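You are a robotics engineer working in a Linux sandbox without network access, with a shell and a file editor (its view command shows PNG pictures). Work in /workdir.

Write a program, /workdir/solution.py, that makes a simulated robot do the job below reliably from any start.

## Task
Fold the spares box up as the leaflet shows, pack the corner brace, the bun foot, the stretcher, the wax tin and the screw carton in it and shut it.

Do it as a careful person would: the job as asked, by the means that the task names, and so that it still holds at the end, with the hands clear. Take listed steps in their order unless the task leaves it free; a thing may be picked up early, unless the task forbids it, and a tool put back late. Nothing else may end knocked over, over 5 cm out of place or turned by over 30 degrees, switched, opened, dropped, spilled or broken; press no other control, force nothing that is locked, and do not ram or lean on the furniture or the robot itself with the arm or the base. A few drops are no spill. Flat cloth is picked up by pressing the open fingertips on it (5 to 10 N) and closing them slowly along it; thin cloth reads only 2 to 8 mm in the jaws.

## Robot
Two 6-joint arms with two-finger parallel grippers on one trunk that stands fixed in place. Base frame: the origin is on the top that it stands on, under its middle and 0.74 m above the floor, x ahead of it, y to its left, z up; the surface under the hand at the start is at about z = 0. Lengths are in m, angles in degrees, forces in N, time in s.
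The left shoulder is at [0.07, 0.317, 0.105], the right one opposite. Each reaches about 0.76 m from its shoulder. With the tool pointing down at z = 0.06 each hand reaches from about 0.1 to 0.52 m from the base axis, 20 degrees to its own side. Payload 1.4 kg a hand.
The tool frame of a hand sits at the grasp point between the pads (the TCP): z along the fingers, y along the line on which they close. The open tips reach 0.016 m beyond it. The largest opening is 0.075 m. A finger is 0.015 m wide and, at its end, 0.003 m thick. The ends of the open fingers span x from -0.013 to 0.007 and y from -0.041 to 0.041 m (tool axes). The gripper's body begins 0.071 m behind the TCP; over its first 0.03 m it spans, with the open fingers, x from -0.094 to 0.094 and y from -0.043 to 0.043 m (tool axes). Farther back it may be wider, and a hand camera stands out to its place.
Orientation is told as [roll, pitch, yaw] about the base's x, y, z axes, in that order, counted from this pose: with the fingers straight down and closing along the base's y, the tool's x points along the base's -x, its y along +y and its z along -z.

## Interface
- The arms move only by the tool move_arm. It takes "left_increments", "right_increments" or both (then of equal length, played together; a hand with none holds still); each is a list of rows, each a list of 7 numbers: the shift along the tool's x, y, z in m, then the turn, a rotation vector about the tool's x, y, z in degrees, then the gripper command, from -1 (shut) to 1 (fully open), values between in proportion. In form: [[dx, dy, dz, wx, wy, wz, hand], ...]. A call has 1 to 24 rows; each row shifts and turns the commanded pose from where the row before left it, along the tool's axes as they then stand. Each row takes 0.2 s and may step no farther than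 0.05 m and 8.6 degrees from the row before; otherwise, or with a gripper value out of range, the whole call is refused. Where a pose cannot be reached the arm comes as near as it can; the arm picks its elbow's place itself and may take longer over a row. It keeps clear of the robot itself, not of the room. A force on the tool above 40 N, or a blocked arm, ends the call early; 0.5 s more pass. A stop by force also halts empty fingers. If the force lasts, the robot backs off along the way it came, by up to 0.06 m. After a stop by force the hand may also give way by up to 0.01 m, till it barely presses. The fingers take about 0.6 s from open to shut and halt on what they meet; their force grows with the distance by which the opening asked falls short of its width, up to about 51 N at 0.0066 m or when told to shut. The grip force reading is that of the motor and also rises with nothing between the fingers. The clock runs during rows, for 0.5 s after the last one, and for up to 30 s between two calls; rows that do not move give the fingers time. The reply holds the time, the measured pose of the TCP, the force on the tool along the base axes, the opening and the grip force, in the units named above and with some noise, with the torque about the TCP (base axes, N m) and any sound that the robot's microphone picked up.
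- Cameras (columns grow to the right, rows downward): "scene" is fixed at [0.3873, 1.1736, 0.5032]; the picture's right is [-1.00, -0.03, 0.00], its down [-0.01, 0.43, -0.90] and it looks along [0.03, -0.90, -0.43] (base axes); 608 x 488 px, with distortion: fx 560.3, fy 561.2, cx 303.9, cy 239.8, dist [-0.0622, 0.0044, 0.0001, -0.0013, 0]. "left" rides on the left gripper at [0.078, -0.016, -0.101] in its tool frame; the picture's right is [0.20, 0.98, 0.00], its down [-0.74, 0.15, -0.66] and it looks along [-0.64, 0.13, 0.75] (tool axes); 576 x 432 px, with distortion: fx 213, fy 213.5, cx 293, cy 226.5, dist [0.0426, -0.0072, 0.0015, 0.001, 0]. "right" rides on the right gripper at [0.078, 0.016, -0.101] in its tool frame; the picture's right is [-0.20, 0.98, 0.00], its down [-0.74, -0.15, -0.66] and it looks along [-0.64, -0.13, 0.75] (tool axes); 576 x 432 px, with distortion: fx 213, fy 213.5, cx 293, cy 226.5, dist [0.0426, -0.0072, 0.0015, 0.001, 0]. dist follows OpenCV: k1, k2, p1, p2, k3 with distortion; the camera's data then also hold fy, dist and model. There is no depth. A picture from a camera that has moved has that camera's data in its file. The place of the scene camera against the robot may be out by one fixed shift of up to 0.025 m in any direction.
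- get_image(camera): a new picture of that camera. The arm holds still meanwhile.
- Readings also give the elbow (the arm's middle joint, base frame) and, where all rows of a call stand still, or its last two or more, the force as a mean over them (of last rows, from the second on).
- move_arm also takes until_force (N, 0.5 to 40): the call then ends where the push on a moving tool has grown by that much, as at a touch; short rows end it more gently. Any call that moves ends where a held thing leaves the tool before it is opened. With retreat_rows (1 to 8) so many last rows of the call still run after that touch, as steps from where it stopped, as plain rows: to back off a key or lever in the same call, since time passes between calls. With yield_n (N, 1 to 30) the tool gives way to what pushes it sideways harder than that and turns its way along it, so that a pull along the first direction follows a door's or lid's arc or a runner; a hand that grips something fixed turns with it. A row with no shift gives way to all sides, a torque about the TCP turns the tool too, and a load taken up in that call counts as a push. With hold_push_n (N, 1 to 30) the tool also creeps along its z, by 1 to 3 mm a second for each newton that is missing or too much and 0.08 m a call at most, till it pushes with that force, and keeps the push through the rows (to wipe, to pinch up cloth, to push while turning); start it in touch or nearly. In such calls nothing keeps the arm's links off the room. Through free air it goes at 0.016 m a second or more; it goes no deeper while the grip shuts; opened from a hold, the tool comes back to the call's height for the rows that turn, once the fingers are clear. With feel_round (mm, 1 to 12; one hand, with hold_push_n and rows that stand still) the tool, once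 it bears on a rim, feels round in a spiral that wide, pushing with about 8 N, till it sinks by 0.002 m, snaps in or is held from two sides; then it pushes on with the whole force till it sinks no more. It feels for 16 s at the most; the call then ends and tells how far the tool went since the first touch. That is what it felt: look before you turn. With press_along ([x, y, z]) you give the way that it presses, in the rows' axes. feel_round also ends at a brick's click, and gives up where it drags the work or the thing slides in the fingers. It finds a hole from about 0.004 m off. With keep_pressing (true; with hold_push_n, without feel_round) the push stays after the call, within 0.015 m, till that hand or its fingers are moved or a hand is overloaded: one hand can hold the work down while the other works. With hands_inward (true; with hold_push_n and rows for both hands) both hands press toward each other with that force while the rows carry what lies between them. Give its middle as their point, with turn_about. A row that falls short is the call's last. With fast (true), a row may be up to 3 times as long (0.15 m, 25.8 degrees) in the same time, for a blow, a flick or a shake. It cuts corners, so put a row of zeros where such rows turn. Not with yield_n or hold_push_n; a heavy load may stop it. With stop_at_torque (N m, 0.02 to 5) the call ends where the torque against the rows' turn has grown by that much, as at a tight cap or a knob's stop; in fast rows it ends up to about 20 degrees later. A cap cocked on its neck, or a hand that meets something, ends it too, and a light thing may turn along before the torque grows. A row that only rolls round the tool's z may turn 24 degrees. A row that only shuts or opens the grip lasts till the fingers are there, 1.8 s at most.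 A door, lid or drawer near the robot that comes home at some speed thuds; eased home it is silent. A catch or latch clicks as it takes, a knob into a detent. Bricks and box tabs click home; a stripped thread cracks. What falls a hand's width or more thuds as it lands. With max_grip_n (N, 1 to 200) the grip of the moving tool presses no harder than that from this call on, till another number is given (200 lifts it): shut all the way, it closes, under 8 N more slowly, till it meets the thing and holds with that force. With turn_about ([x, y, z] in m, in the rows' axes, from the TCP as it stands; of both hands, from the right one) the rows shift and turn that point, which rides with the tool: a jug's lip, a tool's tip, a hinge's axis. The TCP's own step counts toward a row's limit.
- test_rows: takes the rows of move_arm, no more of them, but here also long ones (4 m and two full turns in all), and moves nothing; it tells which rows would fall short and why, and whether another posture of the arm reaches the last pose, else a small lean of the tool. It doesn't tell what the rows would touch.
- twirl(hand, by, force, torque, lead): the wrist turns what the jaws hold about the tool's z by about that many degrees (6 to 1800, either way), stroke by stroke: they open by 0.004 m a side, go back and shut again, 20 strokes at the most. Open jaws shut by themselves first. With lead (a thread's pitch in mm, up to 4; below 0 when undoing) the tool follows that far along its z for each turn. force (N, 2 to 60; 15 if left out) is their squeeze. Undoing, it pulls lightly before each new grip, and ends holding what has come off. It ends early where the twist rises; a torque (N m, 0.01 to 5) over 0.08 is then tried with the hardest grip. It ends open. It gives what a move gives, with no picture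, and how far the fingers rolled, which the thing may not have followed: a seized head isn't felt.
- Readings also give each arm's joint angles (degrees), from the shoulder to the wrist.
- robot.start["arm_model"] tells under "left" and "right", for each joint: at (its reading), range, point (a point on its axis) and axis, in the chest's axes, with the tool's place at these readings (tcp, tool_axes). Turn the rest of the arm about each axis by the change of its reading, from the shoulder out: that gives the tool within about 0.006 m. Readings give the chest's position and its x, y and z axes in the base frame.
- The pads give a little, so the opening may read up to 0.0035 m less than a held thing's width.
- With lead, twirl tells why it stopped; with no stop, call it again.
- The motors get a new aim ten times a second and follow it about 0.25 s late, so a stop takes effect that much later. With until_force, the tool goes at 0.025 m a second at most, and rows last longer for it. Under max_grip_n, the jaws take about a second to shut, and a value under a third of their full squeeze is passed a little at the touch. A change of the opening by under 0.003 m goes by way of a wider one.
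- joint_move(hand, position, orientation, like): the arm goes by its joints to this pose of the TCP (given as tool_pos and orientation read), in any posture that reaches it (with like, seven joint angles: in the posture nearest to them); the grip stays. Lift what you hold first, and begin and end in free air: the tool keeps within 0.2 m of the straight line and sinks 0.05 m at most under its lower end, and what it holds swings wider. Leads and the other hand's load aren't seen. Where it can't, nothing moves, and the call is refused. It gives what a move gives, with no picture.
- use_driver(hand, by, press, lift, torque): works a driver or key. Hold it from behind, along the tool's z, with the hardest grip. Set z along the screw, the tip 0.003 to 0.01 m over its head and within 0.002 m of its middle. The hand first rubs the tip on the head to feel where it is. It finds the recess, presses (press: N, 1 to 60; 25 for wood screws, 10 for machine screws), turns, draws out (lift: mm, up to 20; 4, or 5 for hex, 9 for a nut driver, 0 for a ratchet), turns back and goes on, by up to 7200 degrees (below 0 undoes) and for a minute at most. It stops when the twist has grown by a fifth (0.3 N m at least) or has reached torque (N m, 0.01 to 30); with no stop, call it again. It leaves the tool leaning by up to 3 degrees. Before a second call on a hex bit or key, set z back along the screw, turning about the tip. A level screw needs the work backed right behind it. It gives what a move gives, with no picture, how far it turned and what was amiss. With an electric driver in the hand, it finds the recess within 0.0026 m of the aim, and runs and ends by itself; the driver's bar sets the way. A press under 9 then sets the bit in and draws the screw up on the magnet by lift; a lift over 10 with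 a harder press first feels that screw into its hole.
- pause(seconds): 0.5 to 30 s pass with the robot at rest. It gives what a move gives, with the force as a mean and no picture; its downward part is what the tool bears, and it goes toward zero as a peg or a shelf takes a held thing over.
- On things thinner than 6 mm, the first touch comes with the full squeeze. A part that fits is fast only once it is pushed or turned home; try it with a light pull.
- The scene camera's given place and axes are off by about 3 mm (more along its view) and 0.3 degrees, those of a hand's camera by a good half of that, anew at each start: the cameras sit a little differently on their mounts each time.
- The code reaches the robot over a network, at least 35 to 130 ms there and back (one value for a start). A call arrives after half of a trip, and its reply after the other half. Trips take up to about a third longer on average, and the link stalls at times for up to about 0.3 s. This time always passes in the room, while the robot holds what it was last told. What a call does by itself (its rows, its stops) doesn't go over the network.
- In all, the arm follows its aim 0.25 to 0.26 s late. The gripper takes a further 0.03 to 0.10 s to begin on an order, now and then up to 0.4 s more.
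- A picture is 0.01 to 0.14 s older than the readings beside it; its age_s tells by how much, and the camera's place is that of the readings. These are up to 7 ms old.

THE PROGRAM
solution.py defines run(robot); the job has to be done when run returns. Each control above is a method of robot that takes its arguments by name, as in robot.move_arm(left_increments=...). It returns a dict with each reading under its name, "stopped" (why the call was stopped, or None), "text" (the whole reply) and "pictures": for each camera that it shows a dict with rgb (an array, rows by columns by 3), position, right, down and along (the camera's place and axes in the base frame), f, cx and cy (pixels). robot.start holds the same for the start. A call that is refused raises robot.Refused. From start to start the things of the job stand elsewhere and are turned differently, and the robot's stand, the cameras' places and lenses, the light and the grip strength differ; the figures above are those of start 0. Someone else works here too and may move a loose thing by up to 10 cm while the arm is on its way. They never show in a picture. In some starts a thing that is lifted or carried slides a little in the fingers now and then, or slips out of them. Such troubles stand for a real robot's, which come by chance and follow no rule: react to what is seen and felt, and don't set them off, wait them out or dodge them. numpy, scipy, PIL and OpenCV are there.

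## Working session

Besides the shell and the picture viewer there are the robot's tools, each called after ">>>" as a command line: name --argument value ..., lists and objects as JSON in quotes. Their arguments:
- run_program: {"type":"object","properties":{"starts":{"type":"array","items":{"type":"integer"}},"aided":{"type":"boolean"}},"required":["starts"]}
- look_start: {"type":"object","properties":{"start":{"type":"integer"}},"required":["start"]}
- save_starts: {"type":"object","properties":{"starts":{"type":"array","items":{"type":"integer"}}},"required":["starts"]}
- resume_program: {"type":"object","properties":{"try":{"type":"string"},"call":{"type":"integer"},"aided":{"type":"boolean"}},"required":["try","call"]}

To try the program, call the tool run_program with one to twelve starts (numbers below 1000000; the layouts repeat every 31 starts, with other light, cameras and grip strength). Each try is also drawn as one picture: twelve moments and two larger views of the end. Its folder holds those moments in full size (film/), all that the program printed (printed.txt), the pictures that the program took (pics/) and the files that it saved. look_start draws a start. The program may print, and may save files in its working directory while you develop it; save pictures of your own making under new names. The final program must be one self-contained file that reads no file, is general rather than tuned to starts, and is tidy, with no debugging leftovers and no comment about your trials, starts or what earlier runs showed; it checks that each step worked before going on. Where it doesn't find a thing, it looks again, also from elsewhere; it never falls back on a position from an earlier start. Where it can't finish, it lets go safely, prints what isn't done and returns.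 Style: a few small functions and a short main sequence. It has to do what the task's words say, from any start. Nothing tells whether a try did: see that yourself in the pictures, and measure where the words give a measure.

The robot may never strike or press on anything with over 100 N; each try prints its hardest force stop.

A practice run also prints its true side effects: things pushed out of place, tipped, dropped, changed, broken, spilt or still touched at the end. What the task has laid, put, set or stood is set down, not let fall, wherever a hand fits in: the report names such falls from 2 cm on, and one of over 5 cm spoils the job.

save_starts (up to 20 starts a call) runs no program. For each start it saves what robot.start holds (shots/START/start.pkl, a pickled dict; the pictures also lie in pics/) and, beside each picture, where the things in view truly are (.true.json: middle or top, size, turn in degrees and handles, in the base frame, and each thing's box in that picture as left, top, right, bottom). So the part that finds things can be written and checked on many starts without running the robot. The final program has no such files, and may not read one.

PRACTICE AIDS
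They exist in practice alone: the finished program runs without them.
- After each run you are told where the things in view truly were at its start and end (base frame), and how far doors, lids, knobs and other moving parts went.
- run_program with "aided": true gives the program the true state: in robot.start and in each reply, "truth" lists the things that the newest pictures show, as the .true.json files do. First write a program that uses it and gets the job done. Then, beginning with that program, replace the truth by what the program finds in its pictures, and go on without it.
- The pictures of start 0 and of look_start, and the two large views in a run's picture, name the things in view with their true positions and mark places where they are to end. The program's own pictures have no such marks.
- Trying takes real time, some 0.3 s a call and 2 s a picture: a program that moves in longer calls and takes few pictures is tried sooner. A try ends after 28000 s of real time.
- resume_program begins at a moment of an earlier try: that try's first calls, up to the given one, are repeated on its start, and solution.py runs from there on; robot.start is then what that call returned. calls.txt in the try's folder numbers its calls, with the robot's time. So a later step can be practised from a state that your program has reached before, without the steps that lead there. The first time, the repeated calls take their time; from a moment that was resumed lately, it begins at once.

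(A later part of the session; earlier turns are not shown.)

```bash
cd /workdir && cat src/40_arms.py src/55_look.py; cat tmp/x6.py; cat tmp/debug.py
```

```text
# ---------------------------------------------------------------- moving the arms

Step = namedtuple("Step", "pose width load", defaults=[np.zeros(6)])
PARKED = {LEFT: np.array([70.0, -3, 78, 70, 0, 0]), RIGHT: np.array([32.0, -20, 85, 75, 0, 0])}
DETOUR = np.array([15, 20, 25, 20, 15, 25])
FULL_GRIP, CARRY_BELOW = 200, 130


class Slipped(Snag):
    """What the hand held has left it."""


class Jolted(Snag):
    """The force on the hand has stopped it."""


def exerting(T, width, *pushes, moment=(0, 0, 0)):
    """A step that exerts a moment and forces, each given with the point where it acts."""
    force = sum((np.array(f, float) for f, _ in pushes), np.zeros(3))
    moment = sum((np.cross(p - place(T), f) for f, p in pushes), np.array(moment, float))
    return Step(T, width, np.r_[force @ T[:3, :3], moment @ T[:3, :3]])


def moved(T, steps):
    return [step._replace(pose=T @ step.pose) for step in steps]


def backed_off(T, distance=62):
    return T @ shift(z=-distance)


def bearable(hand, q, bent):
    """How many times as far the joints could give way before the robot takes its arm to be blocked."""
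    behind = norm(place(links(hand, q + bent)[-1]) - place(links(hand, q)[-1]), axis=-1)
    return 1 / np.maximum(behind / 106, np.abs(bent).max(-1) / 14 + 0.01)


def row(A, B, width):
    change = inv(A) @ B
    return np.r_[place(change) / 1000, rotation(change), np.clip(width / 37.5 - 1, -1, 1)].tolist()


class Arms:
    """Moves the hands by true poses, and has them push by aiming beyond what they touch."""

    def __init__(self, robot):
        self.robot, self.reply = robot, robot.start
        self.error = {hand: np.zeros(6) for hand in FOOT}
        self.command = {hand: self.read(hand) for hand in FOOT}
        self.step = {hand: Step(self.pose(hand), self.width(hand)) for hand in FOOT}
        self.refused = {hand: [] for hand in FOOT}
        self.rests, self.heard = dict.fromkeys(FOOT, 0), ""

    def read(self, hand):
        T = shift(*np.multiply(self.reply[hand + "_tool_pos"], 1000))
        T[:3, :3] = Rotation.from_euler("xyz", self.reply[hand + "_orientation"], degrees=True).as_matrix()
        return STAND[hand] @ shift(*-FOOT[hand]) @ T @ DOWN

    def angles(self, hand):
        q = joints(hand, self.read(hand) @ inv(TCP))
        return q + sag(hand, q) + self.error[hand]

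    def pose(self, hand):
        return links(hand, self.angles(hand))[-1]

    def width(self, hand):
        return self.reply[hand + "_width"] * 1000

    def correct(self, hand, stand, error):
        """Take note of where the arm truly stands and how far its joints are from their readings."""
        q = joints(hand, self.step[hand].pose) + error - self.error[hand]
        self.command[hand], STAND[hand] = stand @ inv(STAND[hand]) @ self.command[hand], stand
        self.error[hand], self.step[hand] = error, self.step[hand]._replace(pose=links(hand, q)[-1])

    def aim(self, hand, step):
        q = joints(hand, step.pose)
        bent = give(hand, q, step.load)
        q = q + bent * min(bearable(hand, q, bent), 1) - sag(hand, q) - self.error[hand]
        return links(hand, np.clip(q, *JOINT_RANGE))[-1] @ TCP

    def reaches(self, hand, step):
        """Ask the robot whether it would go all the way to a step, coming in along the fingers."""
        way = np.linspace(self.angles(hand), joints(hand, backed_off(step.pose)), 9)[1:]
        poses = [self.command[hand], *(self.aim(hand, Step(T, 0)) for T in (*links(hand, way)[-1], step.pose @ shift(z=2)))]
        rows = [row(A, B, step.width) for A, B in zip(poses, poses[1:])]
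        return not re.search(rf"short: row [\d, ]*{len(rows)}", self.robot.test_rows(**{hand + "_increments": rows})["text"])

    def send(self, hand, aims, carrying, options):
        """Go through pairs of a commanded pose and an opening, a row for each unless it is too far."""
        while aims:
            poses, rows, goals = [self.command[hand]], [], []
            while len(rows) < 24 and sum(goals) < len(aims):
                T, width = aims[sum(goals)]
                count = rows_needed(poses[-1], T, 46, 8)
                poses.append(between(poses[-1], T, 1 / count))
                rows.append(row(*poses[-2:], width))
                goals.append(count == 1)
            self.reply = self.robot.move_arm(**{hand + "_increments": rows}, **options)
            self.heard += " ".join(re.findall("heard:.*", self.reply["text"]))
            early = re.search(r"(?:out of reach|stopped in).*?row (\d+)", self.reply["text"])
            done = min(int(early[1]), len(rows)) if early else len(rows)
            self.command[hand], aims = poses[done], aims[max(sum(goals[:done]), 1):]
            if early or self.reply["stopped"]:
                self.interrupted(hand, carrying)

    def interrupted(self, hand, carrying):
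        """Give up the move, unless it was only card that eased off the fingers."""
        why, other = self.reply["stopped"] or "out of reach", OTHER[hand]
        if "robot's body" in self.reply["text"]:
            self.refused[hand].append(joints(hand, self.command[hand] @ inv(TCP)))
        for each in FOOT if self.reply["stopped"] else [hand]:
            if self.reply["stopped"] or not self.step[hand].load.any():
                self.command[each] = between(self.read(each), self.command[each], 0.07)
            self.rests[each] = 0
        if "held thing" in why and not carrying:
            if self.step[other].load.any():
                self.move(other, self.step[other])
            return
        self.step[hand] = Step(self.pose(hand), self.step[hand].width)
        if "held thing" in why:
            raise Slipped("it slipped from the fingers")
        raise (Jolted if "force" in why else Snag)(f"the {hand} arm fell short ({why.split(';')[0]})")

    def settle(self, hand):
        """With the hand at rest in free air, its reading tells where a stop has left the commanded pose."""
        self.rests[hand] += 1
        self.command[hand] = between(self.command[hand], self.read(hand), 1 / self.rests[hand])

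    def move(self, hand, *steps, pace=20, rows=1, hold=0, grip=None, carrying=False):
        """Go straight from step to step, by at most pace mm a row, and stay at the last for hold rows."""
        aims = []
        for step in steps:
            last, self.step[hand] = self.step[hand], step
            count = max(rows, rows_needed(last.pose, step.pose, pace, 7.5))
            for part in np.arange(1, count + 1) / count:
                width, load = (a + (b - a) * part for a, b in zip(last[1:], step[1:]))
                aims.append((self.aim(hand, Step(between(last.pose, step.pose, part), width, load)), width))
        self.send(hand, aims + aims[-1:] * hold, carrying, {"max_grip_n": grip} if grip else {})

    def set_jaws(self, hand, width, grip=FULL_GRIP):
        self.move(hand, self.step[hand]._replace(width=width), grip=grip)
        return self.width(hand)


def free_room(job, hand, q, width, ignoring=()):
    """Room around an arm at these joint angles, with the other one where it is."""
    arms, other = job.arms, OTHER[hand]
    centres, read = balls(hand, q, width), q - arms.error[hand]
    aimed = balls(other, joints(other, arms.command[other] @ inv(TCP)), arms.width(other))
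    return np.min([own_room(hand, read, width, arms.refused[hand]), job.scene.room(centres, ignoring),
                   gap_between(centres, balls(other, arms.angles(other), arms.width(other))) + 5,
                   gap_between(as_read(hand, balls(hand, read, width)), as_read(other, aimed))], axis=0)


def travel(job, hand, T, width, cargo=None):
    """Take a hand through free air to a pose; cargo is the corners of what it holds, in its frame."""
    def room(q):
        found = free_room(job, hand, q, max(width, job.arms.width(hand)))
        if cargo is None:
            return found
        corners = apply(links(hand, q)[-1], cargo)
        return np.minimum(found, np.min([job.scene.distance(corners), corners[..., 2], (CARRY_BELOW - corners[..., 2]) / 6 + 28], axis=(0, -1)))

    if job.arms.step[hand].load.any():
        here = Step(job.arms.pose(hand), job.arms.step[hand].width)
        job.arms.move(hand, here, *moved(shift(z=22), [here]), rows=5)
    start, goal = joints(hand, job.arms.step[hand].pose), joints(hand, T)
    try:
        way = route(start, goal, room, 28, DETOUR)
    except Snag:
        way = np.vstack([route(start, PARKED[hand], room, 28, DETOUR), route(PARKED[hand], goal, room, 28, DETOUR)])
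    gone = np.r_[0, np.cumsum(norm(np.diff(way, axis=0) * (1.2, 1.2, 1, 1, 0.8, 0.6), axis=1))]
    marks = np.linspace(0, gone[-1], int(gone[-1] / (4.5 if cargo is None else 3)) + 2)[1:]
    poses = links(hand, vector(*(np.interp(marks, gone, column) for column in way.T)))[-1]
    widths = np.where(marks < min(30, gone[-1] / 2), job.arms.step[hand].width, width)
    job.arms.move(hand, *map(Step, poses, widths), pace=46, hold=2, carrying=cargo is not None)
    job.arms.settle(hand)


def park(job, hand):
    if norm(job.arms.angles(hand) - PARKED[hand]) > 8:
        travel(job, hand, links(hand, PARKED[hand])[-1], 0)


def let_go(job):
    """Ease off both hands, open them a little and lift them clear."""
    arms = job.arms
    for hand in FOOT:
        with suppress(Snag):
            arms.move(hand, Step(arms.pose(hand), arms.step[hand].width), rows=5)
    for hand in FOOT:
        T = arms.pose(hand)
        if T[2, 3] < 100:
            with suppress(Snag):
                width = arms.set_jaws(hand, min(75, arms.width(hand) + 20))
                ups = np.r_[shift(z=115 - T[2, 3]) @ T @ spin(Y, -np.arange(0, 40, 5)), T @ shift(z=[-60, -25])]
                room = free_room(job, hand, joints(hand, ups), width, ["box"])
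                arms.move(hand, Step(ups[np.argmax(np.minimum(room, 5))], width), pace=8)


# ---------------------------------------------------------------- looking

SEEN = 0.5
Sighting = namedtuple("Sighting", "score box angles")


def viewpoints(job, hand, target, distance, spread=1.0):
    """Hand poses with room around them whose camera has a point in plain sight; and how steeply each looks down."""
    turn, lean, tilt, ahead, aside, farther = np.random.default_rng(0).uniform(-1, 1, (6, 700))
    outward = target - FOOT[hand]
    T = spin(Z, atan(outward[1], outward[0]) + 70 * spread * turn) @ spin(X, 25 * spread * lean) @ hand_down(0, 22 + 42 * tilt)
    seen = shift(*place(job.eyes.mount[hand])) @ spin(Y, 7 * ahead - 17) @ spin(X, 10 * aside) @ shift(z=distance * (1 + 0.2 * spread * farther))
    T = shift(*(target - place(T @ seen)).T) @ T
    room = free_room(job, hand, joints(hand, T), 0)
    T, seen = (each[room > np.clip(room.max() - 15, 18, 30)] for each in (T, seen))
    if not len(T):
        raise Snag("there is nowhere to look from")
    return T, -(T @ seen)[:, 2, 2]


def look_at(job, hand, target, distance=250, merit=lambda cameras: 0):
    """A picture of a point from well above it, not from where the hand is, and from a camera pose of high merit."""
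    poses, steep = viewpoints(job, hand, target, distance)
    way = norm(joints(hand, poses) - job.arms.angles(hand), axis=1)
    travel(job, hand, poses[np.argmax(steep + merit(poses @ job.eyes.mount[hand]) - way / 600 - (way < 15))], 0)
    return job.eyes.picture(job, hand)


def look_all_round(job, hand, target, count):
    """Pictures of a point from postures as different as can be."""
    poses, steep = viewpoints(job, hand, target, 290, 1.3)
    poses = poses[steep > min(0.6, np.median(steep))]
    q = joints(hand, poses) / (15, 15, 20, 25, 20, 45)
    chosen = [int(np.argmin(norm(joints(hand, poses) - job.arms.angles(hand), axis=1)))]
    while len(chosen) < count:
        chosen.append(int(np.argmax(norm(q[:, None] - q[chosen], axis=-1).min(1))))
    views = []
    while chosen:
        here = chosen.pop(0)
        with suppress(Snag):
            travel(job, hand, poses[here], 0)
            views.append(job.eyes.picture(job, hand))
        chosen.sort(key=lambda k: norm(q[k] - q[here]))
    return views


def survey(job):
    """Find the blank and the leaflet, learn the arms' errors from the blank, and find the loose things."""
    scene = job.scene
    overview = job.eyes.picture(job, "scene")
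    scene.places["leaflet"], _ = fit_thing(scene, "leaflet", [overview], guesses_near(on_bench((460, 170, -93)), 220, 30, 20000), (16, 12, 8, 5, 4))
    scene.box, _ = fit_box(overview, on_bench(HOME), {}, guesses_near(on_bench(HOME), 200, 90, 9000), (25, 18, 12, 8, 5, 3))
    views = []
    for hand, target in ((LEFT, shift(0, -50)), (RIGHT, shift(0, -190))):
        park(job, OTHER[hand])
        views += look_all_round(job, hand, place(scene.box @ target), 14)
    calibrate(job, views)
    scene.places["leaflet"], _ = fit_thing(scene, "leaflet", views, guesses_near(scene.places["leaflet"], 30, 4), (16, 10, 6, 4, 3))
    for name in ("tape measure", "wax tin", "screw carton", "stretcher", "bun foot", "corner brace"):
        hunt(job, name, views)
    find_spare(job, "tape measure")


def hunt(job, name, views):
    """Find a thing in these pictures, or else look for it all over the bench."""
    spots = [(RIGHT, 420, -220), (RIGHT, 560, -180), (RIGHT, 580, -340), (RIGHT, 270, -160),
             (LEFT, 220, 470), (LEFT, 480, 470), (LEFT, 290, 660), (LEFT, 260, 220), (LEFT, 250, 0)]
    if SOLIDS[name].colour == "wood":
        spots = spots[4:] + spots[:4]
    while True:
        T, score = recognise(job, name, views)
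        if score > SEEN:
            job.scene.places[name] = T
            return
        if not spots:
            raise Snag(f"the {name} is nowhere to be seen")
        hand, *spot = spots.pop(0)
        with suppress(Snag):
            park(job, OTHER[hand])
            views = [look_at(job, hand, place(on_bench((*spot, 0))), 300)]


def check_spare(job, hand, name, grip):
    """Look whether a spare is still where it was, and correct its place across the jaws of a hand that is to grip it at this pose."""
    before = job.scene.places[name]
    T, score = fit_thing(job.scene, name, [job.eyes.picture(job, hand)], guesses_near(before, 8, 8), (4, 2, 1.2, 1))
    off, sideways = place(T @ inv(before) @ grip - grip), grip[:3, 1] * (1, 1, 0)
    if score < 0.3 or norm(off) > 12:
        raise Snag(f"the {name} has moved")
    job.scene.places[name] = shift(*(sideways * dot(off, sideways))) @ before


def find_spare(job, name):
    """Take a close look at a spare, wherever it has got to, and tell which hand is nearer to it."""
    scene = job.scene

    def over_walls(cameras):
        corners = apply(before, footprint(name))
        crossing = corners + (place(cameras)[:, None] - corners) * WALL / place(cameras)[:, None, 2:]
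        return np.mean(scene.within_walls(crossing) == scene.within_walls(place(before)), axis=1) * 0.3

    for _ in range(3):
        before = scene.places[name]
        hand = min(FOOT, key=lambda each: norm(place(before) - FOOT[each]))
        park(job, OTHER[hand])
        view = look_at(job, hand, place(before), 270 if job.fallen.get(name) else 160 + 0.65 * SOLIDS[name].size[0], over_walls)
        if job.fallen.get(name):
            refit_neighbours(scene, name, view)
        T, score = recognise(job, name, [view], np.vstack([guesses_near(before, reach, 180, 3000) for reach in (25, 70)]))
        if score > SEEN and norm(place(T - before)) < 25:
            scene.places[name] = T
            return hand
        hunt(job, name, [view])
    raise Snag(f"the {name} can't be made out")


def refit_neighbours(scene, name, view):
    """See where a falling spare has knocked the others to."""
    others, own = scene.neighbours(name, 50), scene.places.pop(name)
    for other in others:
        T, score = fit_thing(scene, other, [view], guesses_near(scene.places[other], 50, 40, 3000))
        if score > SEEN:
            scene.places[other] = T
    scene.places[name] = own


def check_box(job, hand):
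    scene = job.scene
    box, score = fit_box(job.eyes.picture(job, hand), scene.box, scene.angles, guesses_near(scene.box, 8, 2), (5, 3, 2, 1, 0.7))
    if score < 0.15:
        raise Snag("the box has moved")
    scene.move_box(box)


def inspect(job, *creases):
    """Look at the box from above for its pose, and for the angles of some creases."""
    scene = job.scene
    focus = scene.box @ (folded(creases[0], scene.angles) @ PANELS[creases[0]].crease if creases else shift(0, -40))

    def merit(cameras):
        x, y, z = apply(inv(cameras) @ scene.box, rim(scene.angles)).T
        along, up, inward = place(inv(focus) @ cameras).T
        askew = ramp(np.abs(atan(inward, np.hypot(along, up)) - 28), 5, 25) * bool(creases)
        return np.mean((np.abs(x) < 1.25 * z) & (y > -z) & (y < 0.1 * z), axis=0) - 0.5 * askew

    def read(angles, unsure, guesses=guesses_near(scene.box, 25, 6), reaches=(12, 8, 5, 3, 2, 1)):
        box, score = fit_box(view, scene.box, angles, guesses, reaches, unsure)
        for _ in range(2 * bool(creases)):
            angles = {**angles, **fit_angles(view, box, angles, creases)}
            box, score = fit_box(view, box, angles, guesses_near(box, 6, 2), (3, 2, 1))
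        return Sighting(score, box, angles)

    view = look_at(job, LEFT, place(focus) * 0.65 + place(scene.box @ shift(0, -70)) * 0.35, 250 if creases and not job.unsure else 300, merit)
    best = read(scene.angles, job.unsure)
    if job.unsure and (square := read({**scene.angles, **dict.fromkeys(job.unsure, 90)}, [])).score > best.score:
        best = square
    if best.score < 0.4:
        afar = read(scene.angles, job.unsure, guesses_near(scene.box, 130, 45, 5000), (25, 18, 12, 8, 5, 3, 2, 1))
        best = afar if afar.score > best.score + 0.05 else best
    if best.score < 0.28:
        raise Snag("the box can't be made out")
    scene.move_box(best.box)
    scene.angles.update(best.angles)
    job.unsure = []


def look_again(job):
    if job.arms.error[LEFT].any():
        park(job, RIGHT)
        inspect(job, *job.unsure)


TRIES=8
rng=np.random.default_rng(int.from_bytes(os.urandom(4),'big')); DROPS={}; CUR=[None]
wrap('take_hold',lambda r,j,n,h,g:CUR.__setitem__(0,n))
_send=Arms.send
def send(s,hand,aims,carrying,options):
    n=CUR[0]
    if carrying and sys._getframe(2).f_code.co_name=='travel' and not DROPS.get(n) and rng.random()<.55:
        DROPS[n]=1; k=max(1,int(len(aims)*rng.uniform(.35,.95))); rest=[(T,s.width(hand)+22) for T,w in aims[k:k+3]]
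        try: _send(s,hand,aims[:k]+rest,True,options)
        except Slipped: pass
        s.step[hand]=Step(s.pose(hand),0); s.move(hand,s.step[hand],hold=3); print(f'DROP {AB(n)}@{SPY.n}',place(inv(JOB.scene.box)@s.pose(hand)),end=' ')
        raise Slipped('x')
    return _send(s,hand,aims,carrying,options)
Arms.send=send
import sys
_lay=lay_in; NUD=[]
def lay_in(job,name):
    if name=='stretcher' and not NUD and norm(place(job.scene.places[name])-FOOT[LEFT])>640:
        NUD.append(1); h=find_spare(job,name); a=SPY.pose(name); nudge(job,name,h); find_spare(job,name); b=SPY.pose(name); print('NUDGED',place(b-a),round(heading(inv(a)@b)),end=' ')
    return _lay(job,name)


# ---- development harness
import pickle,time,traceback,os,copy
np.set_printoptions(suppress=True,precision=0,linewidth=220)
TN={'left lid wing':'left wing','right lid wing':'right wing','lid flap':'flap'}
AB=lambda n:''.join(w[0] for w in n.split()).upper() if ' ' in n else n[:3].upper()
TRIES=5
class Spy:
    def __init__(s,robot): s.robot=robot; s.start=robot.start; s.Refused=robot.Refused; s.truth={}; s.fresh={}; s.n=0; s.log=[]; s.W=shift(); s.note(robot.start)
    def note(s,r):
        if 'truth' in r: s.fresh={t['name']:t for t in r['truth']}; s.truth.update(s.fresh)
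    def __getattr__(s,name):
        def call(**k):
            r=getattr(s.robot,name)(**k); s.n+=1
            if name=='test_rows':
                if 'short' in r['text']: print('T-',end=' ')
                return r
            s.note(r); s.last=r
            ex=[l.replace(' hand out of reach, approached as far as the arm can','')[:110] for l in r['text'].split('\n') if not l.startswith(('left_','right_','chest','time_s','stops so')) and 'allow a turn' not in l and 'held thing' not in l and not l.startswith('stopped')] if name!='get_image' else []
            if ex: print(f'!{s.n}',ex)
            if name!='get_image':
                s.log.append((s.n,[f.name for f in traceback.extract_stack()[5:-1] if f.name not in('w','send','move','act','attempt')],{h:tuple(v) for h,v in JOB.arms.step.items()},{k:v for k,v in r.items() if k!='pictures'},[h[:-11] for h in k if 'incr' in h])); s.log[-1][3]['scene']=copy.deepcopy(vars(JOB.scene))
            return r
        return call
    def pose(s,n): t=s.truth[n]; return s.W@flat(*np.multiply(t['centre'][:2],1000),t['yaw']+180*(n=='spares box'))
    def angles(s,fresh=False): return {TN.get(n[11:],n[11:]):t['now'] for n,t in (s.fresh if fresh else s.truth).items() if 'now' in t}
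def wrap(n,f,where=None):
    g=getattr(where,n) if where else globals()[n]
    def w(*a,**k): r=g(*a,**k); o=f(r,*a); return r if o is None else o
    setattr(where,n,w) if where else globals().__setitem__(n,w)
def state(job):
    return copy.deepcopy(dict(arms={k:({h:tuple(s) for h,s in v.items()} if k=='step' else {a:b for a,b in v.items() if a!='pictures'} if k=='reply' else v) for k,v in vars(job.arms).items() if k!='robot'},scene=vars(job.scene),eyes={k:v for k,v in vars(job.eyes).items() if k not in('robot','views')},job={k:v for k,v in vars(job).items() if k not in('arms','scene','eyes')},stand=STAND,W=SPY.W,truth=SPY.truth,fresh=SPY.fresh,n=SPY.n))
def keep(view,eyes,job,camera):
    p=dict(SPY.last['pictures'][camera]); p['rgb']=cv2.imencode('.png',np.asarray(p['rgb'],np.uint8))[1]
    pickle.dump((camera,p,state(job),[f.name for f in traceback.extract_stack()[5:-2] if f.name!='w']),open('views.pkl','ab'))
wrap('picture',keep,Eyes)
def d_box(r,view,box,angles,*a):
    if 'spares box' in SPY.fresh and view.camera!='scene':
        e=inv(SPY.pose('spares box'))@r[0]; bad=norm(place(e))>9 or abs(heading(e))>3.2
        if bad or r[1]<.35: print(f'<box {SPY.n} err{place(e)[:2]} {heading(e):.1f} s{r[1]:.2f}>',end=' ')
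        if CHEAT and (bad or r[1]<.3): return SPY.pose('spares box'),1
def d_angle(r,job,*names):
    for name in names:
        t=SPY.angles(1).get(name); r=job.scene.angles[name]; print(f'{AB(name)}={r:.0f}'+f'/{t}'*bool(t is None or abs(t-r)>2.5),end=' ')
        if CHEAT and t is not None and abs(t-r)>2: job.scene.angles[name]=t
def d_thing(r,scene,name,views,*a):
    if name in SPY.truth and name not in('leaflet','tape measure') and (name in SPY.fresh or len(views)>1):
        e=inv(SPY.pose(name))@(r[0] if r[0] is not None else shift()); m=360 if 'brace' in name else 180; a=0 if SOLIDS[name].rounding else (heading(e)+m/2)%m-m/2; bad=norm(place(e)[:2])>7 or abs(a)>6
        if (bad and r[1]>.3) or (r[1]<.5 and not bad): print(f'<{name} {SPY.n} err{place(e)[:2]} {a:.0f} s{r[1]:.2f} t{SPY.truth[name]["tilt"]}>',end=' ')
        if CHEAT and (bad or r[1]<.55): return SPY.pose(name),1
wrap('calibrate',lambda r,j,v:setattr(SPY,'W',j.scene.box@inv(SPY.pose('spares box'))@SPY.W)); wrap('fit_box',d_box); wrap('inspect',d_angle); wrap('fit_thing',d_thing)
wrap('stage',lambda r,*a:print(str(r).replace(' ','').replace("'",''),end=' '))
wrap('carry_box',lambda r,j,s:print(f'CARRY{s}->{spot_of(j.scene.box)}',end=' '))
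wrap('take_hold',lambda r,j,n,h,g:print(f'pick {AB(n)}:{h[0]} s{g.skew} l{g.lean}{"T"*int(g.play<20)} w{j.arms.width(h):.0f}',end=' '))
wrap('nudge',lambda r,j,n,h:print(f'nudge@{SPY.n}',r,end=' '))
wrap('recognise',lambda r,j,n,*a:print(f'[{SOLIDS[n].colour}{SOLIDS[n].size[2]:.0f} {r[1]:.2f}]',end=' ') if j.fallen.get(n) and r[1]>.35 else None)
wrap('make_room',lambda r,j,n:print('ROOM',r,end=' '))
def restore(robot,r,step,call=None):
        global SPY,JOB
        SPY=Spy(robot); S=pickle.load(open(f'/workdir/runs/{r}/state{step}.pkl','rb')); STAND.update(S['stand']); SPY.W=S['W']
        job=JOB=Job.__new__(Job); vars(job).update(S['job']); SPY.truth={**S['truth'],**SPY.truth}; SPY.n=S['n']
        for k,c in(('arms',Arms),('scene',Scene),('eyes',Eyes)):
            o=c.__new__(c); vars(o).update(S[k]); setattr(job,k,o)
        vars(job).setdefault('fallen',{}); vars(job).setdefault('creased',{n for n,a in job.scene.angles.items() if a>35}); vars(job.arms).setdefault('refused',{h:[] for h in FOOT}); job.arms.robot=job.eyes.robot=SPY; job.arms.step={h:Step(*s) for h,s in job.arms.step.items()}
        if call:
            e=[e for e in pickle.load(open(f'/workdir/runs/{r}/log.pkl','rb'))[0] if e[0]==call][0]; a=job.arms; SPY.n=call
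            a.reply=robot.start; a.step={h:Step(*s) for h,s in e[2].items()}; a.command={h:a.aim(h,s) for h,s in a.step.items()}; vars(job.scene).update(e[3].get('scene',{}))
        return job
def say(tag,h,*names):
    B=SPY.pose('spares box'); a=JOB.arms; A=SPY.angles(1); f=lambda x:' '.join('%d'%round(v) for v in np.ravel(x))
    print(tag,'at',f(place(inv(B)@a.pose(h))),'w',f(a.width(h)),'F',f(np.array(a.reply.get(h+'_mean force',a.reply[h+'_contact_force']))@B[:3,:3]),*[f'{AB(n)}{A[n]:.1f}' for m in names for n in A if AB(n)==m])
def run(robot):
    global SPY,JOB
    SPY=Spy(robot); first=0
    if RESUME: job=restore(robot,*RESUME); first=RESUME[1]
    else: job=JOB=Job(SPY)
    try:
        for k,st in list(enumerate(STEPS))[first:UNTIL]:
            pickle.dump(state(job),open(f'state{k}.pkl','wb')); print(f'|{k}@{SPY.n}',end=' ')
            attempt(job,*st[1:]) if k+1!=UNTIL else st[1](job,*st[2:])
        pickle.dump(state(job),open(f'state{k+1}.pkl','wb')); print('DONE',SPY.n,job.arms.reply['time_s'],f'cpu{time.process_time():.0f}')
    except Snag as e: print('FAILED',st[0],e)
    except Exception as e: print('CRASH',repr(e),[(f.name,f.lineno) for f in traceback.extract_tb(e.__traceback__)][-3:])
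    finally: pickle.dump((SPY.log,job.arms.error),open('log.pkl','wb'))
```

```bash
cd /workdir && cat src/50_see.py
```

```text
# ---------------------------------------------------------------- pictures

def ramp(value, low, high):
    return np.clip((value - low) / (high - low), 0, 1)


# How much a pixel has each colour, from how much lighter, redder and yellower than the bench it is.
COLOURS = {"card": lambda light, red, yellow: ramp(red + yellow, 0.08, 0.34) * ramp(np.abs(red - 0.66 * yellow), 0.14, 0.08),
           "wood": lambda light, red, yellow: ramp(red - 0.66 * yellow, 0.04, 0.13) * ramp(red, 0.08, 0.2),
           "yellow": lambda light, red, yellow: ramp(yellow - 1.5 * red, 0.1, 0.3),
           "green": lambda light, red, yellow: ramp(yellow - 1.5 * red, 0.15, 0.45) * ramp(red - 0.09 * yellow, 0.02, -0.01),
           "paper": lambda light, red, yellow: ramp(light, 0.2, 0.45) * ramp(red + yellow, 0.25, 0.15),
           "metal": lambda light, red, yellow: ramp(red + yellow, 0.3, 0.12),
           "blue": lambda light, red, yellow: ramp(red + yellow, -0.12, -0.4),
           "carton": lambda light, *hues: np.maximum(COLOURS["paper"](light + 0.1, *hues), COLOURS["blue"](light, *hues))}


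class View:
    """A picture, with its lens, its camera's pose and the part of it that the robot hides."""

    def __init__(self, picture, camera):
        self.camera, self.dist = camera, np.array(picture.get("dist", np.zeros(5)), float)
        self.lens = np.array([[picture["f"], 0, picture["cx"] - 0.5], [0, picture.get("fy", picture["f"]), picture["cy"] - 0.5], [0, 0, 1]])
        self.pose = shift(*np.multiply(picture["position"], 1000))
        self.pose[:3, :3] = Rotation.from_matrix(np.column_stack([picture[k] for k in ("right", "down", "along")])).as_matrix()
        r, g, b = cv2.split(np.log(cv2.GaussianBlur(np.asarray(picture["rgb"], np.float32), (0, 0), 0.7) + 8))
        self.tones = np.array([g, r - g, g - b])
        self.shown = np.ones(g.shape, np.float32)

    def project(self, points, pose=None):
        """The pixels of points, far outside the picture where the lens can't see them; and pixels to a mm there."""
        pose = self.pose if pose is None else pose
        seen = (points - place(pose)) @ pose[:3, :3]
        depth = np.maximum(seen[..., 2], norm(seen[..., :2], axis=-1) / 4 + 0.1)
        x, y = seen[..., 0] / depth, seen[..., 1] / depth
        k1, k2, p1, p2, k3 = self.dist
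        r2 = np.minimum(x * x + y * y, 3.2)
        scale = 1 + r2 * (k1 + r2 * (k2 + r2 * k3))
        u, v = x * scale + 2 * p1 * x * y + p2 * (r2 + 2 * x * x), y * scale + p1 * (r2 + 2 * y * y) + 2 * p2 * x * y
        return vector(u, v) * self.lens.diagonal()[:2] + self.lens[:2, 2], self.lens[0, 0] / depth

    def on_level(self, pixels, z):
        """The points at height z that these pixels show."""
        x, y = cv2.undistortPoints(np.reshape(pixels, (-1, 1, 2)).astype(float), self.lens, self.dist)[:, 0].T
        rays = vector(x, y, 1) @ self.pose[:3, :3].T
        return place(self.pose) + rays * (z - self.pose[2, 3]) / np.minimum(rays[:, 2:], -1e-3)

    def blot(self, mask, corners):
        """Clear the part of a mask that a convex body covers."""
        points = np.linspace(corners[:, None], corners, 9).reshape(-1, 3)
        points = points[(points - place(self.pose)) @ self.pose[:3, 2] > -30]
        if len(points):
            cv2.fillConvexPoly(mask, cv2.convexHull(self.project(points)[0].round().astype(np.int32)), 0)

    def colour(self, name):
        return COLOURS[name](*self.tones).astype(np.float32)


def sample(image, pixels):
    rows = pixels.reshape(-1, pixels.shape[-2], 2).astype(np.float32)
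    return cv2.remap(image, rows, None, cv2.INTER_LINEAR).reshape(pixels.shape[:-1])


class Eyes:
    """Takes pictures, and knows how the cameras sit and how they show the grey of the bench."""

    def __init__(self, robot):
        self.robot, self.grey, self.given = robot, {}, {}
        for hand in FOOT:
            tool = shift(*np.multiply(robot.start[hand + "_tool_pos"], 1000))
            tool[:3, :3] = Rotation.from_matrix(np.transpose(robot.start["arm_model"][hand]["tool_axes"])).as_matrix()
            self.given[hand] = TCP @ inv(tool) @ View(robot.start["pictures"][hand], hand).pose
        self.mount = dict(self.given)

    def picture(self, job, camera):
        view = View(self.robot.get_image(camera=camera)["pictures"][camera], camera)
        if camera in FOOT:
            q = joints(camera, STAND[camera] @ shift(*-FOOT[camera]) @ view.pose @ inv(self.given[camera]))
            view.joints = q + sag(camera, q)
            view.pose = links(camera, view.joints + job.arms.error[camera])[-1] @ self.mount[camera]
        for hand in FOOT:
            self.hide_arm(view, hand, job.arms.angles(hand), job.arms.width(hand))
        self.balance(view)
        return view

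    def hide_arm(self, view, hand, q, width):
        own = len(HAND_BALLS) + 2 if hand == view.camera else 0
        centres = np.vstack([balls(hand, q, width)[own:], apply(STAND[hand], np.outer((30, 90, 150), Z))])
        pixels, scales = view.project(centres)
        for pixel, radius in zip(pixels.astype(int).tolist(), scales * (np.r_[RADII[own:], 45, 45, 45] + 8)):
            cv2.circle(view.shown, pixel, int(min(radius, 250)), 0, -1)
        if own:
            T = view.pose @ inv(self.mount[hand])
            finger = np.vstack([vector(*grid((8, -8), (-1.5, 5), 2)), vector(*grid((9, -72), (-3, 29), -74))]) + Y * width / 2
            for part in (finger, finger * (1, -1, 1), vector(*grid((9, -96), np.array([1, -1]) * max(52, width / 2 + 30), (-72, -150)))):
                view.blot(view.shown, apply(T, part))

    def balance(self, view):
        """Make the picture's tones relative to the bench's."""
        pixels = view.project(apply(BENCH, vector(*grid(np.arange(30, 400, 12), np.arange(-440, 700, 12), 0))))[0]
        tones = np.array([sample(tone, pixels) for tone in view.tones]).T
        grey = (sample(view.shown, pixels) == 1) & (np.abs(tones[:, 1:].sum(1)) < 0.2) & (tones[:, 0] > 4.2)
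        known = self.grey.setdefault(view.camera, [])
        if grey.sum() > 60:
            known.append(np.median(tones[grey], axis=0))
        view.tones -= np.median(known or [(4.7, 0, 0)], axis=0).astype(np.float32)[:, None, None]


def search(score, guesses, reaches, arm):
    """The best of the guesses (x, y, heading), refined at ever shorter reach, and its score; arm is the thing's radius."""
    random = np.random.default_rng(0)
    for reach in reaches:
        scores = np.concatenate([score(flat(*guesses[k:k + 1000].T), reach) for k in range(0, len(guesses), 1000)])
        best = guesses[np.argsort(-scores)[:8]]
        guesses = np.vstack([best, best.repeat(25, 0) + random.normal(size=(200, 3)) * reach * (0.6, 0.6, 35 / arm)])
    return flat(*best[0]), scores.max()


def guesses_near(T, distance, turn, count=200):
    spread = np.random.default_rng(1).uniform(-1, 1, (count, 3)) * (distance, distance, turn)
    return vector(T[0, 3], T[1, 3], heading(T)) + np.vstack([np.zeros(3), spread])


# ---------------------------------------------------------------- finding the box

def depth_inside(name, points):
    """How far points of the flat blank lie inside a panel's outline."""
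    corners = PANELS[name].corners
    inward = np.cross(Z, np.roll(corners, -1, 0) - corners)
    inward /= norm(inward, axis=1)[:, None]
    return (points @ inward.T - dot(corners, inward)).min(-1)


def panel_edges(name):
    """Points on a panel's free edges and on its own crease, the way along them, and which are on the crease."""
    points, along, side = along_outline(PANELS[name].corners, 6)
    crease = (side == len(PANELS[name].corners) - 1) & (name != "floor")
    joined = np.max([depth_inside(other, points + np.cross(along, Z) * 0.3) for other in PANELS], axis=0) > 0
    return [each[crease | ~joined] for each in (points + Z * CARD / 2, along, crease)]


EDGES = {name: panel_edges(name) for name in PANELS}


def box_edges(angles):
    """Points on the box's edges, points a mm along them, a mm outside and on the card's face; and which of them make a line."""
    points, sharp = [], []
    shape = np.broadcast(0, *angles.values()).shape
    for name, (on, along, crease) in EDGES.items():
        T = np.broadcast_to(folded(name, angles), shape + (4, 4))
        points.append([apply(T, on + offset) for offset in (0, along, np.cross(along, Z), np.outer(~crease, Z * CARD / 2))])
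        sharp.append(~crease | (np.broadcast_to(angles.get(name, 0), shape)[..., None] > 40))
    return *np.concatenate(points, axis=-2), np.concatenate(sharp, axis=-1)


def unhidden(points, eye, angles):
    """Which points no panel hides from the eye, all in the box's frame."""
    clear = True
    for name in PANELS:
        T = shift(z=-CARD / 2) @ inv(folded(name, angles))
        a, b = apply(T, points), apply(T, [eye])
        part = a[..., 2] / (a[..., 2] - b[..., 2] + 1e-9)
        clear = clear & ~((part > 0.02) & (part < 1) & (depth_inside(name, a + (b - a) * part[..., None]) > -1.5))
    return clear


def across(view, on, along, outside, pose=None):
    """Pixels of points on edges, the outward way across the edges in the picture, and pixels to a mm."""
    pixels, scale = view.project(on, pose)
    way = (view.project(along, pose)[0] - pixels)[..., ::-1] * (1, -1)
    way /= norm(way, axis=-1, keepdims=True) + 1e-9
    return pixels, way * np.sign(dot(view.project(outside, pose)[0] - pixels, way))[..., None], scale


def edge_match(view, box, angles, used=slice(None)):
    """A function that tells, for poses of the box, how well each of the edge points used shows, and if it should."""
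    *points, sharp = box_edges(angles)
    points, card = [each[..., used, :] for each in points], view.colour("card")
    sharp = sharp[..., used] & unhidden(points[0], place(inv(box) @ view.pose), angles)

    def match(boxes, reach):
        *edges, faces = (apply(boxes, each) for each in points)
        pixels, way, scale = across(view, *edges)
        pixels += way * np.abs(dot(view.project(faces)[0] - pixels, way))[..., None]
        way *= np.maximum(reach * scale, 1.3)[..., None]
        (card_in, light_in, shown_in), (card_out, light_out, shown_out) = (
            [sample(image, side) for image in (card, view.tones[0], view.shown)] for side in (pixels - way, pixels + way))
        shading = card_in * card_out * ramp(np.abs(light_in - light_out), 0.03, 0.3) * (reach < 6)
        shown = sharp * shown_in * shown_out
        return (card_in - card_out + 0.7 * shading) * shown, shown

    return match


def hangs_on(name, creases):
    return name is not None and (name in creases or hangs_on(PANELS[name].parent, creases))


def fit_box(view, box, angles, guesses, reaches, unsure=()):
    """The pose of the box by the panels that hang on no unsure crease, and the share of their edges that show where they should."""
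    sure = np.concatenate([np.full(len(edges[0]), not hangs_on(name, unsure)) for name, edges in EDGES.items()])
    match = edge_match(view, box, angles, np.flatnonzero(sure)[::1 + len(guesses) // 2000])
    fitted, _ = search(lambda boxes, reach: match(boxes, reach)[0].sum(-1) - np.minimum(norm(place(boxes - box), axis=-1), 30) / 6,
                       guesses, reaches, 170)
    found, shown = np.sum(match(fitted, 3), axis=1)
    return fitted, found / (shown + 10)


def fit_angles(view, box, angles, creases):
    """The angles of one or two creases."""
    best, count = ((56, 61), (44, 17))[len(creases) - 1]
    for span, reaches in ((best + 3, (2 * len(creases), 4 * len(creases))), (7, (1.5, 3))):
        trials = best + vector(*grid(*[np.linspace(-span, span, count)] * len(creases)))
        match = edge_match(view, box, {**angles, **dict(zip(creases, trials.T))})
        best = trials[np.argmax(sum((found - 0.1 * shown).sum(-1) for found, shown in (match(box, reach) for reach in reaches)))]
    return dict(zip(creases, best))


def flat_outline():
    """Points on the top edge of the flat blank where it borders on the bench, as box_edges gives them."""
    on, along, outside, _, sharp = box_edges({})
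    free = sharp & (np.max([depth_inside(name, on + 7 * (outside - on)) for name in PANELS], axis=0) < -3)
    free &= ~((on[:, 1] > 190) & (np.abs(np.abs(on[:, 0]) - 56) < 20))  # the tabs
    return np.array([on, along, outside])[:, free] + Z * CARD / 2


def find_outline(view, pose, outline, reach):
    """The points of the blank's outline that show within reach pixels of their place, their pixels and the way across."""
    pixels, way, _ = across(view, *outline, pose)
    steps = np.arange(-reach - 2, reach + 2.1, 0.5)
    lines = pixels[:, None] + way[:, None] * steps[:, None]
    profile = sample(view.colour("card") if reach > 4 else view.tones.sum(0), lines)
    drop = profile[:, :-4] - profile[:, 4:]
    peak = np.maximum(drop - 0.7 * drop.max(1, keepdims=True), 0) * (np.abs(np.arange(drop.shape[1]) - drop.argmax(1)[:, None]) < 4)
    offset = peak @ steps[2:-2] / (peak.sum(1) + 1e-9)
    good = (drop.max(1) > 0.12) & (np.abs(offset) < reach) & (sample(view.shown, lines).min(1) == 1)
    return good, (pixels + way * offset[:, None])[good], way[good]


def calibrate(job, views):
    """Fit the blank's pose and each arm's joint errors, camera mount and stand to the blank's outline."""
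    eyes, box, outline = job.eyes, job.scene.box, flat_outline()
    of_arm = [0.5, 0.5, 0.5, 3, 2, 4, 1.5, 1.5, 1.5, 0.15, 0.15, 0.15, 12, 4, 1.5, 0.3, 0.4]
    doubt = np.r_[30, 30, 5, of_arm * 2, np.tile([0.1, 0.05, 0.05, 0.05, 0.05, 0.08], len(views))]
    found = np.zeros(len(doubt))

    def arm(hand, x):
        return motion(FOOT[hand] + x[12:15], (x[15], x[16] - 0.9, 0)), x[:6], eyes.given[hand] @ motion(x[6:9], x[9:12])

    def poses(view, x):
        stand, error, mount = arm(view.camera, x[3:20])
        return stand @ inv(STAND[view.camera]) @ links(view.camera, view.joints + error + x[20:])[-1] @ mount, box @ flat(*x[:3])

    parts = [np.r_[:3, np.arange(3, 20) + 17 * (view.camera == RIGHT), 37 + 6 * k:43 + 6 * k] for k, view in enumerate(views)]
    for reach in (60, 50, 40, 32, 25, 20, 14, 10, 6, 4, 3, 3):
        stiff, misses = np.diag(doubt ** -2.0), []
        pull = stiff @ found
        for view, part in zip(views, parts):
            camera, blank_pose = poses(view, found[part])
            good, pixels, way = find_outline(view, camera, apply(blank_pose, outline), reach)
            miss = np.array([dot(view.project(apply(B, outline[0, good]), C)[0] - pixels, way)
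                             for C, B in (poses(view, x) for x in found[part] + 1e-4 * np.eye(27, 26, -1))])
            slope, weight = (miss[1:] - miss[0]) / 1e-4, 1 / (max(0.45, reach / 8) ** 2 + miss[0] ** 2)
            stiff[np.ix_(part, part)] += slope * weight @ slope.T
            pull[part] += slope * weight @ miss[0]
            misses += [np.median(np.abs(miss[0])) if good.sum() > 20 else reach]
        found -= np.linalg.solve(stiff, pull)
    if np.percentile(misses, 80) > 0.4:
        raise Snag("the blank's outline doesn't fit the pictures")
    for view, part in zip(views, parts):
        view.pose, job.scene.box = poses(view, found[part])
    for hand, x in zip(FOOT, found[3:37].reshape(2, 17)):
        stand, error, eyes.mount[hand] = arm(hand, x)
        job.arms.correct(hand, stand, error)


# ---------------------------------------------------------------- finding the other things

def looks(name):
    """The colour and the corners of each convex part by which a thing is known."""
    if name == "leaflet":
        return [("paper", apply(spin(X, LEAFLET_SLOPE), vector(*grid((-0.5, 0.5), (0, 1), 0)) * LEAFLET))]
    colour, size, _, corners = SOLIDS[name]
    if name == "stretcher":
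        block, (x, angle) = vector(*grid((48, 68), (-10.5, 10.5), (0, 21))), grid((-48, 48), np.arange(0, 360, 45))
        return [(colour, vector(x, 9.5 * cos(angle), 10.5 + 9.5 * sin(angle))), (colour, block), (colour, block * (-1, 1, 1))]
    top = corners[corners[:, 2] == size[2]]
    if colour == "carton":
        return [(colour, top), ("blue", np.maximum(top, (-size[0], 9, 0)))]
    return [(colour, {"wood": corners, "green": corners * (0.88, 0.88, 1), "yellow": top * (0.88, 0.88, 1)}.get(colour, top))]


def silhouette_match(view, colour, shown, corners, reach):
    """For convex bodies, how much more of a colour lies just inside their outline than outside, and how much shows."""
    pixels, scale = view.project(corners)
    ways = vector(cos(np.arange(0, 360, 15)), sin(np.arange(0, 360, 15)))
    hull = np.take_along_axis(pixels, np.argmax(pixels @ ways.T, axis=1)[..., None], axis=1)
    sides = np.roll(hull, -1, 1) - hull
    length = norm(sides, axis=-1) + 1e-6
    out = sides[..., ::-1] * (1, -1) / length[..., None] * np.maximum(reach * scale.mean(1), 1.2)[:, None, None]
    found = visible = 0
    for part in (0.1, 0.3, 0.5, 0.7, 0.9):
        inner, outer = hull + part * sides - out, hull + part * sides + out
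        weight = sample(shown, inner) * sample(shown, outer) * length / length.sum(1, keepdims=True) / 5
        found, visible = found + dot(sample(colour, inner) - sample(colour, outer), weight), visible + weight.sum(1)
    return np.array([found, visible]) * np.minimum(2 * scale.mean(1), 1) ** 2


def blob_guesses(view, colour, level):
    """A guess at every heading for each patch of a colour on the bench."""
    _, _, stats, centres = cv2.connectedComponentsWithStats(cv2.morphologyEx(np.uint8(colour > 0.5), cv2.MORPH_CLOSE, np.ones((3, 3))))
    points = view.on_level(centres, level)
    across_bench = apply(inv(BENCH), points)[:, 0]
    area = stats[:, cv2.CC_STAT_AREA] / view.project(points)[1] ** 2
    points = points[(area > 250) & (area < 15000) & (across_bench > 0) & (across_bench < BENCH_DEPTH + 10) & (norm(points, axis=1) < 1150)]
    return [guesses_near(shift(*point), 22, 180, 1500) for point in points]


def open_to_view(scene, name, view, where):
    """The part of a picture without things of a like colour, and without walls in front of a pose, if one is given."""
    def grown(corners, margin):
        return corners + margin * np.sign(corners - corners.mean(0))

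    shown = view.shown.copy()
    for other, T in scene.places.items():
        for colour, corners in looks(other):
            if other != name and colour in ("paper", "green", looks(name)[0][0]):
                view.blot(shown, apply(T, grown(corners, 4 if colour == "wood" else 8)))
    for wall in scene.angles if where is not None else []:
        T = scene.box @ folded(wall, scene.angles)
        if wall != "wall top" and apply(inv(T), [place(view.pose), place(where) + 20 * Z])[:, 2].prod() < 0:
            view.blot(shown, apply(T, grown(PANELS[wall].corners, 4)))
    return shown


def fit_thing(scene, name, views, guesses=None, reaches=(7, 5, 3, 2, 1.2, 1)):
    """The pose of a thing that fits the pictures best, and how well (0 to 1)."""
    parts, images, before = looks(name), [], None if guesses is None else scene.places.get(name)
    level = shift(z=0 if before is None else before[2, 3])
    for view in views:
        shown = open_to_view(scene, name, view, before)
        images += [(view, view.colour(colour), shown, corners) for colour, corners in parts]
    if guesses is None:
        guesses = [each for view, colour, shown, corners in images[::len(parts)] for each in blob_guesses(view, colour * shown, corners[:, 2].mean())]
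        if not guesses:
            return None, 0
        guesses = np.vstack(guesses)[::1 + len(guesses) // 5]

    def score(poses, reach):
        found, visible = sum(silhouette_match(*each, apply(level @ poses, corners), reach) for *each, corners in images) / len(parts)
        return found / np.maximum(visible + 0.1, 0.8)

    T, _ = search(score, guesses, reaches, norm(parts[-1][1][:, :2], axis=1).max())
    return level @ T, score(T[None], max(3, reaches[-1]))[0]


def recognise(job, name, views, guesses=None):
    """Fit a thing; one that has fallen may lie on another face, or lean and fit less well."""
    if name not in job.fallen:
        return fit_thing(job.scene, name, views, guesses)
    fits = []
    for solid in FACES[name]:
        SOLIDS[name] = solid
        fits.append(fit_thing(job.scene, name, views, guesses))
    best = np.argmax([score - 0.12 * bool(k) for k, (_, score) in enumerate(fits)])
    SOLIDS[name] = FACES[name][best]
    return fits[best][0], fits[best][1] + 0.1
```

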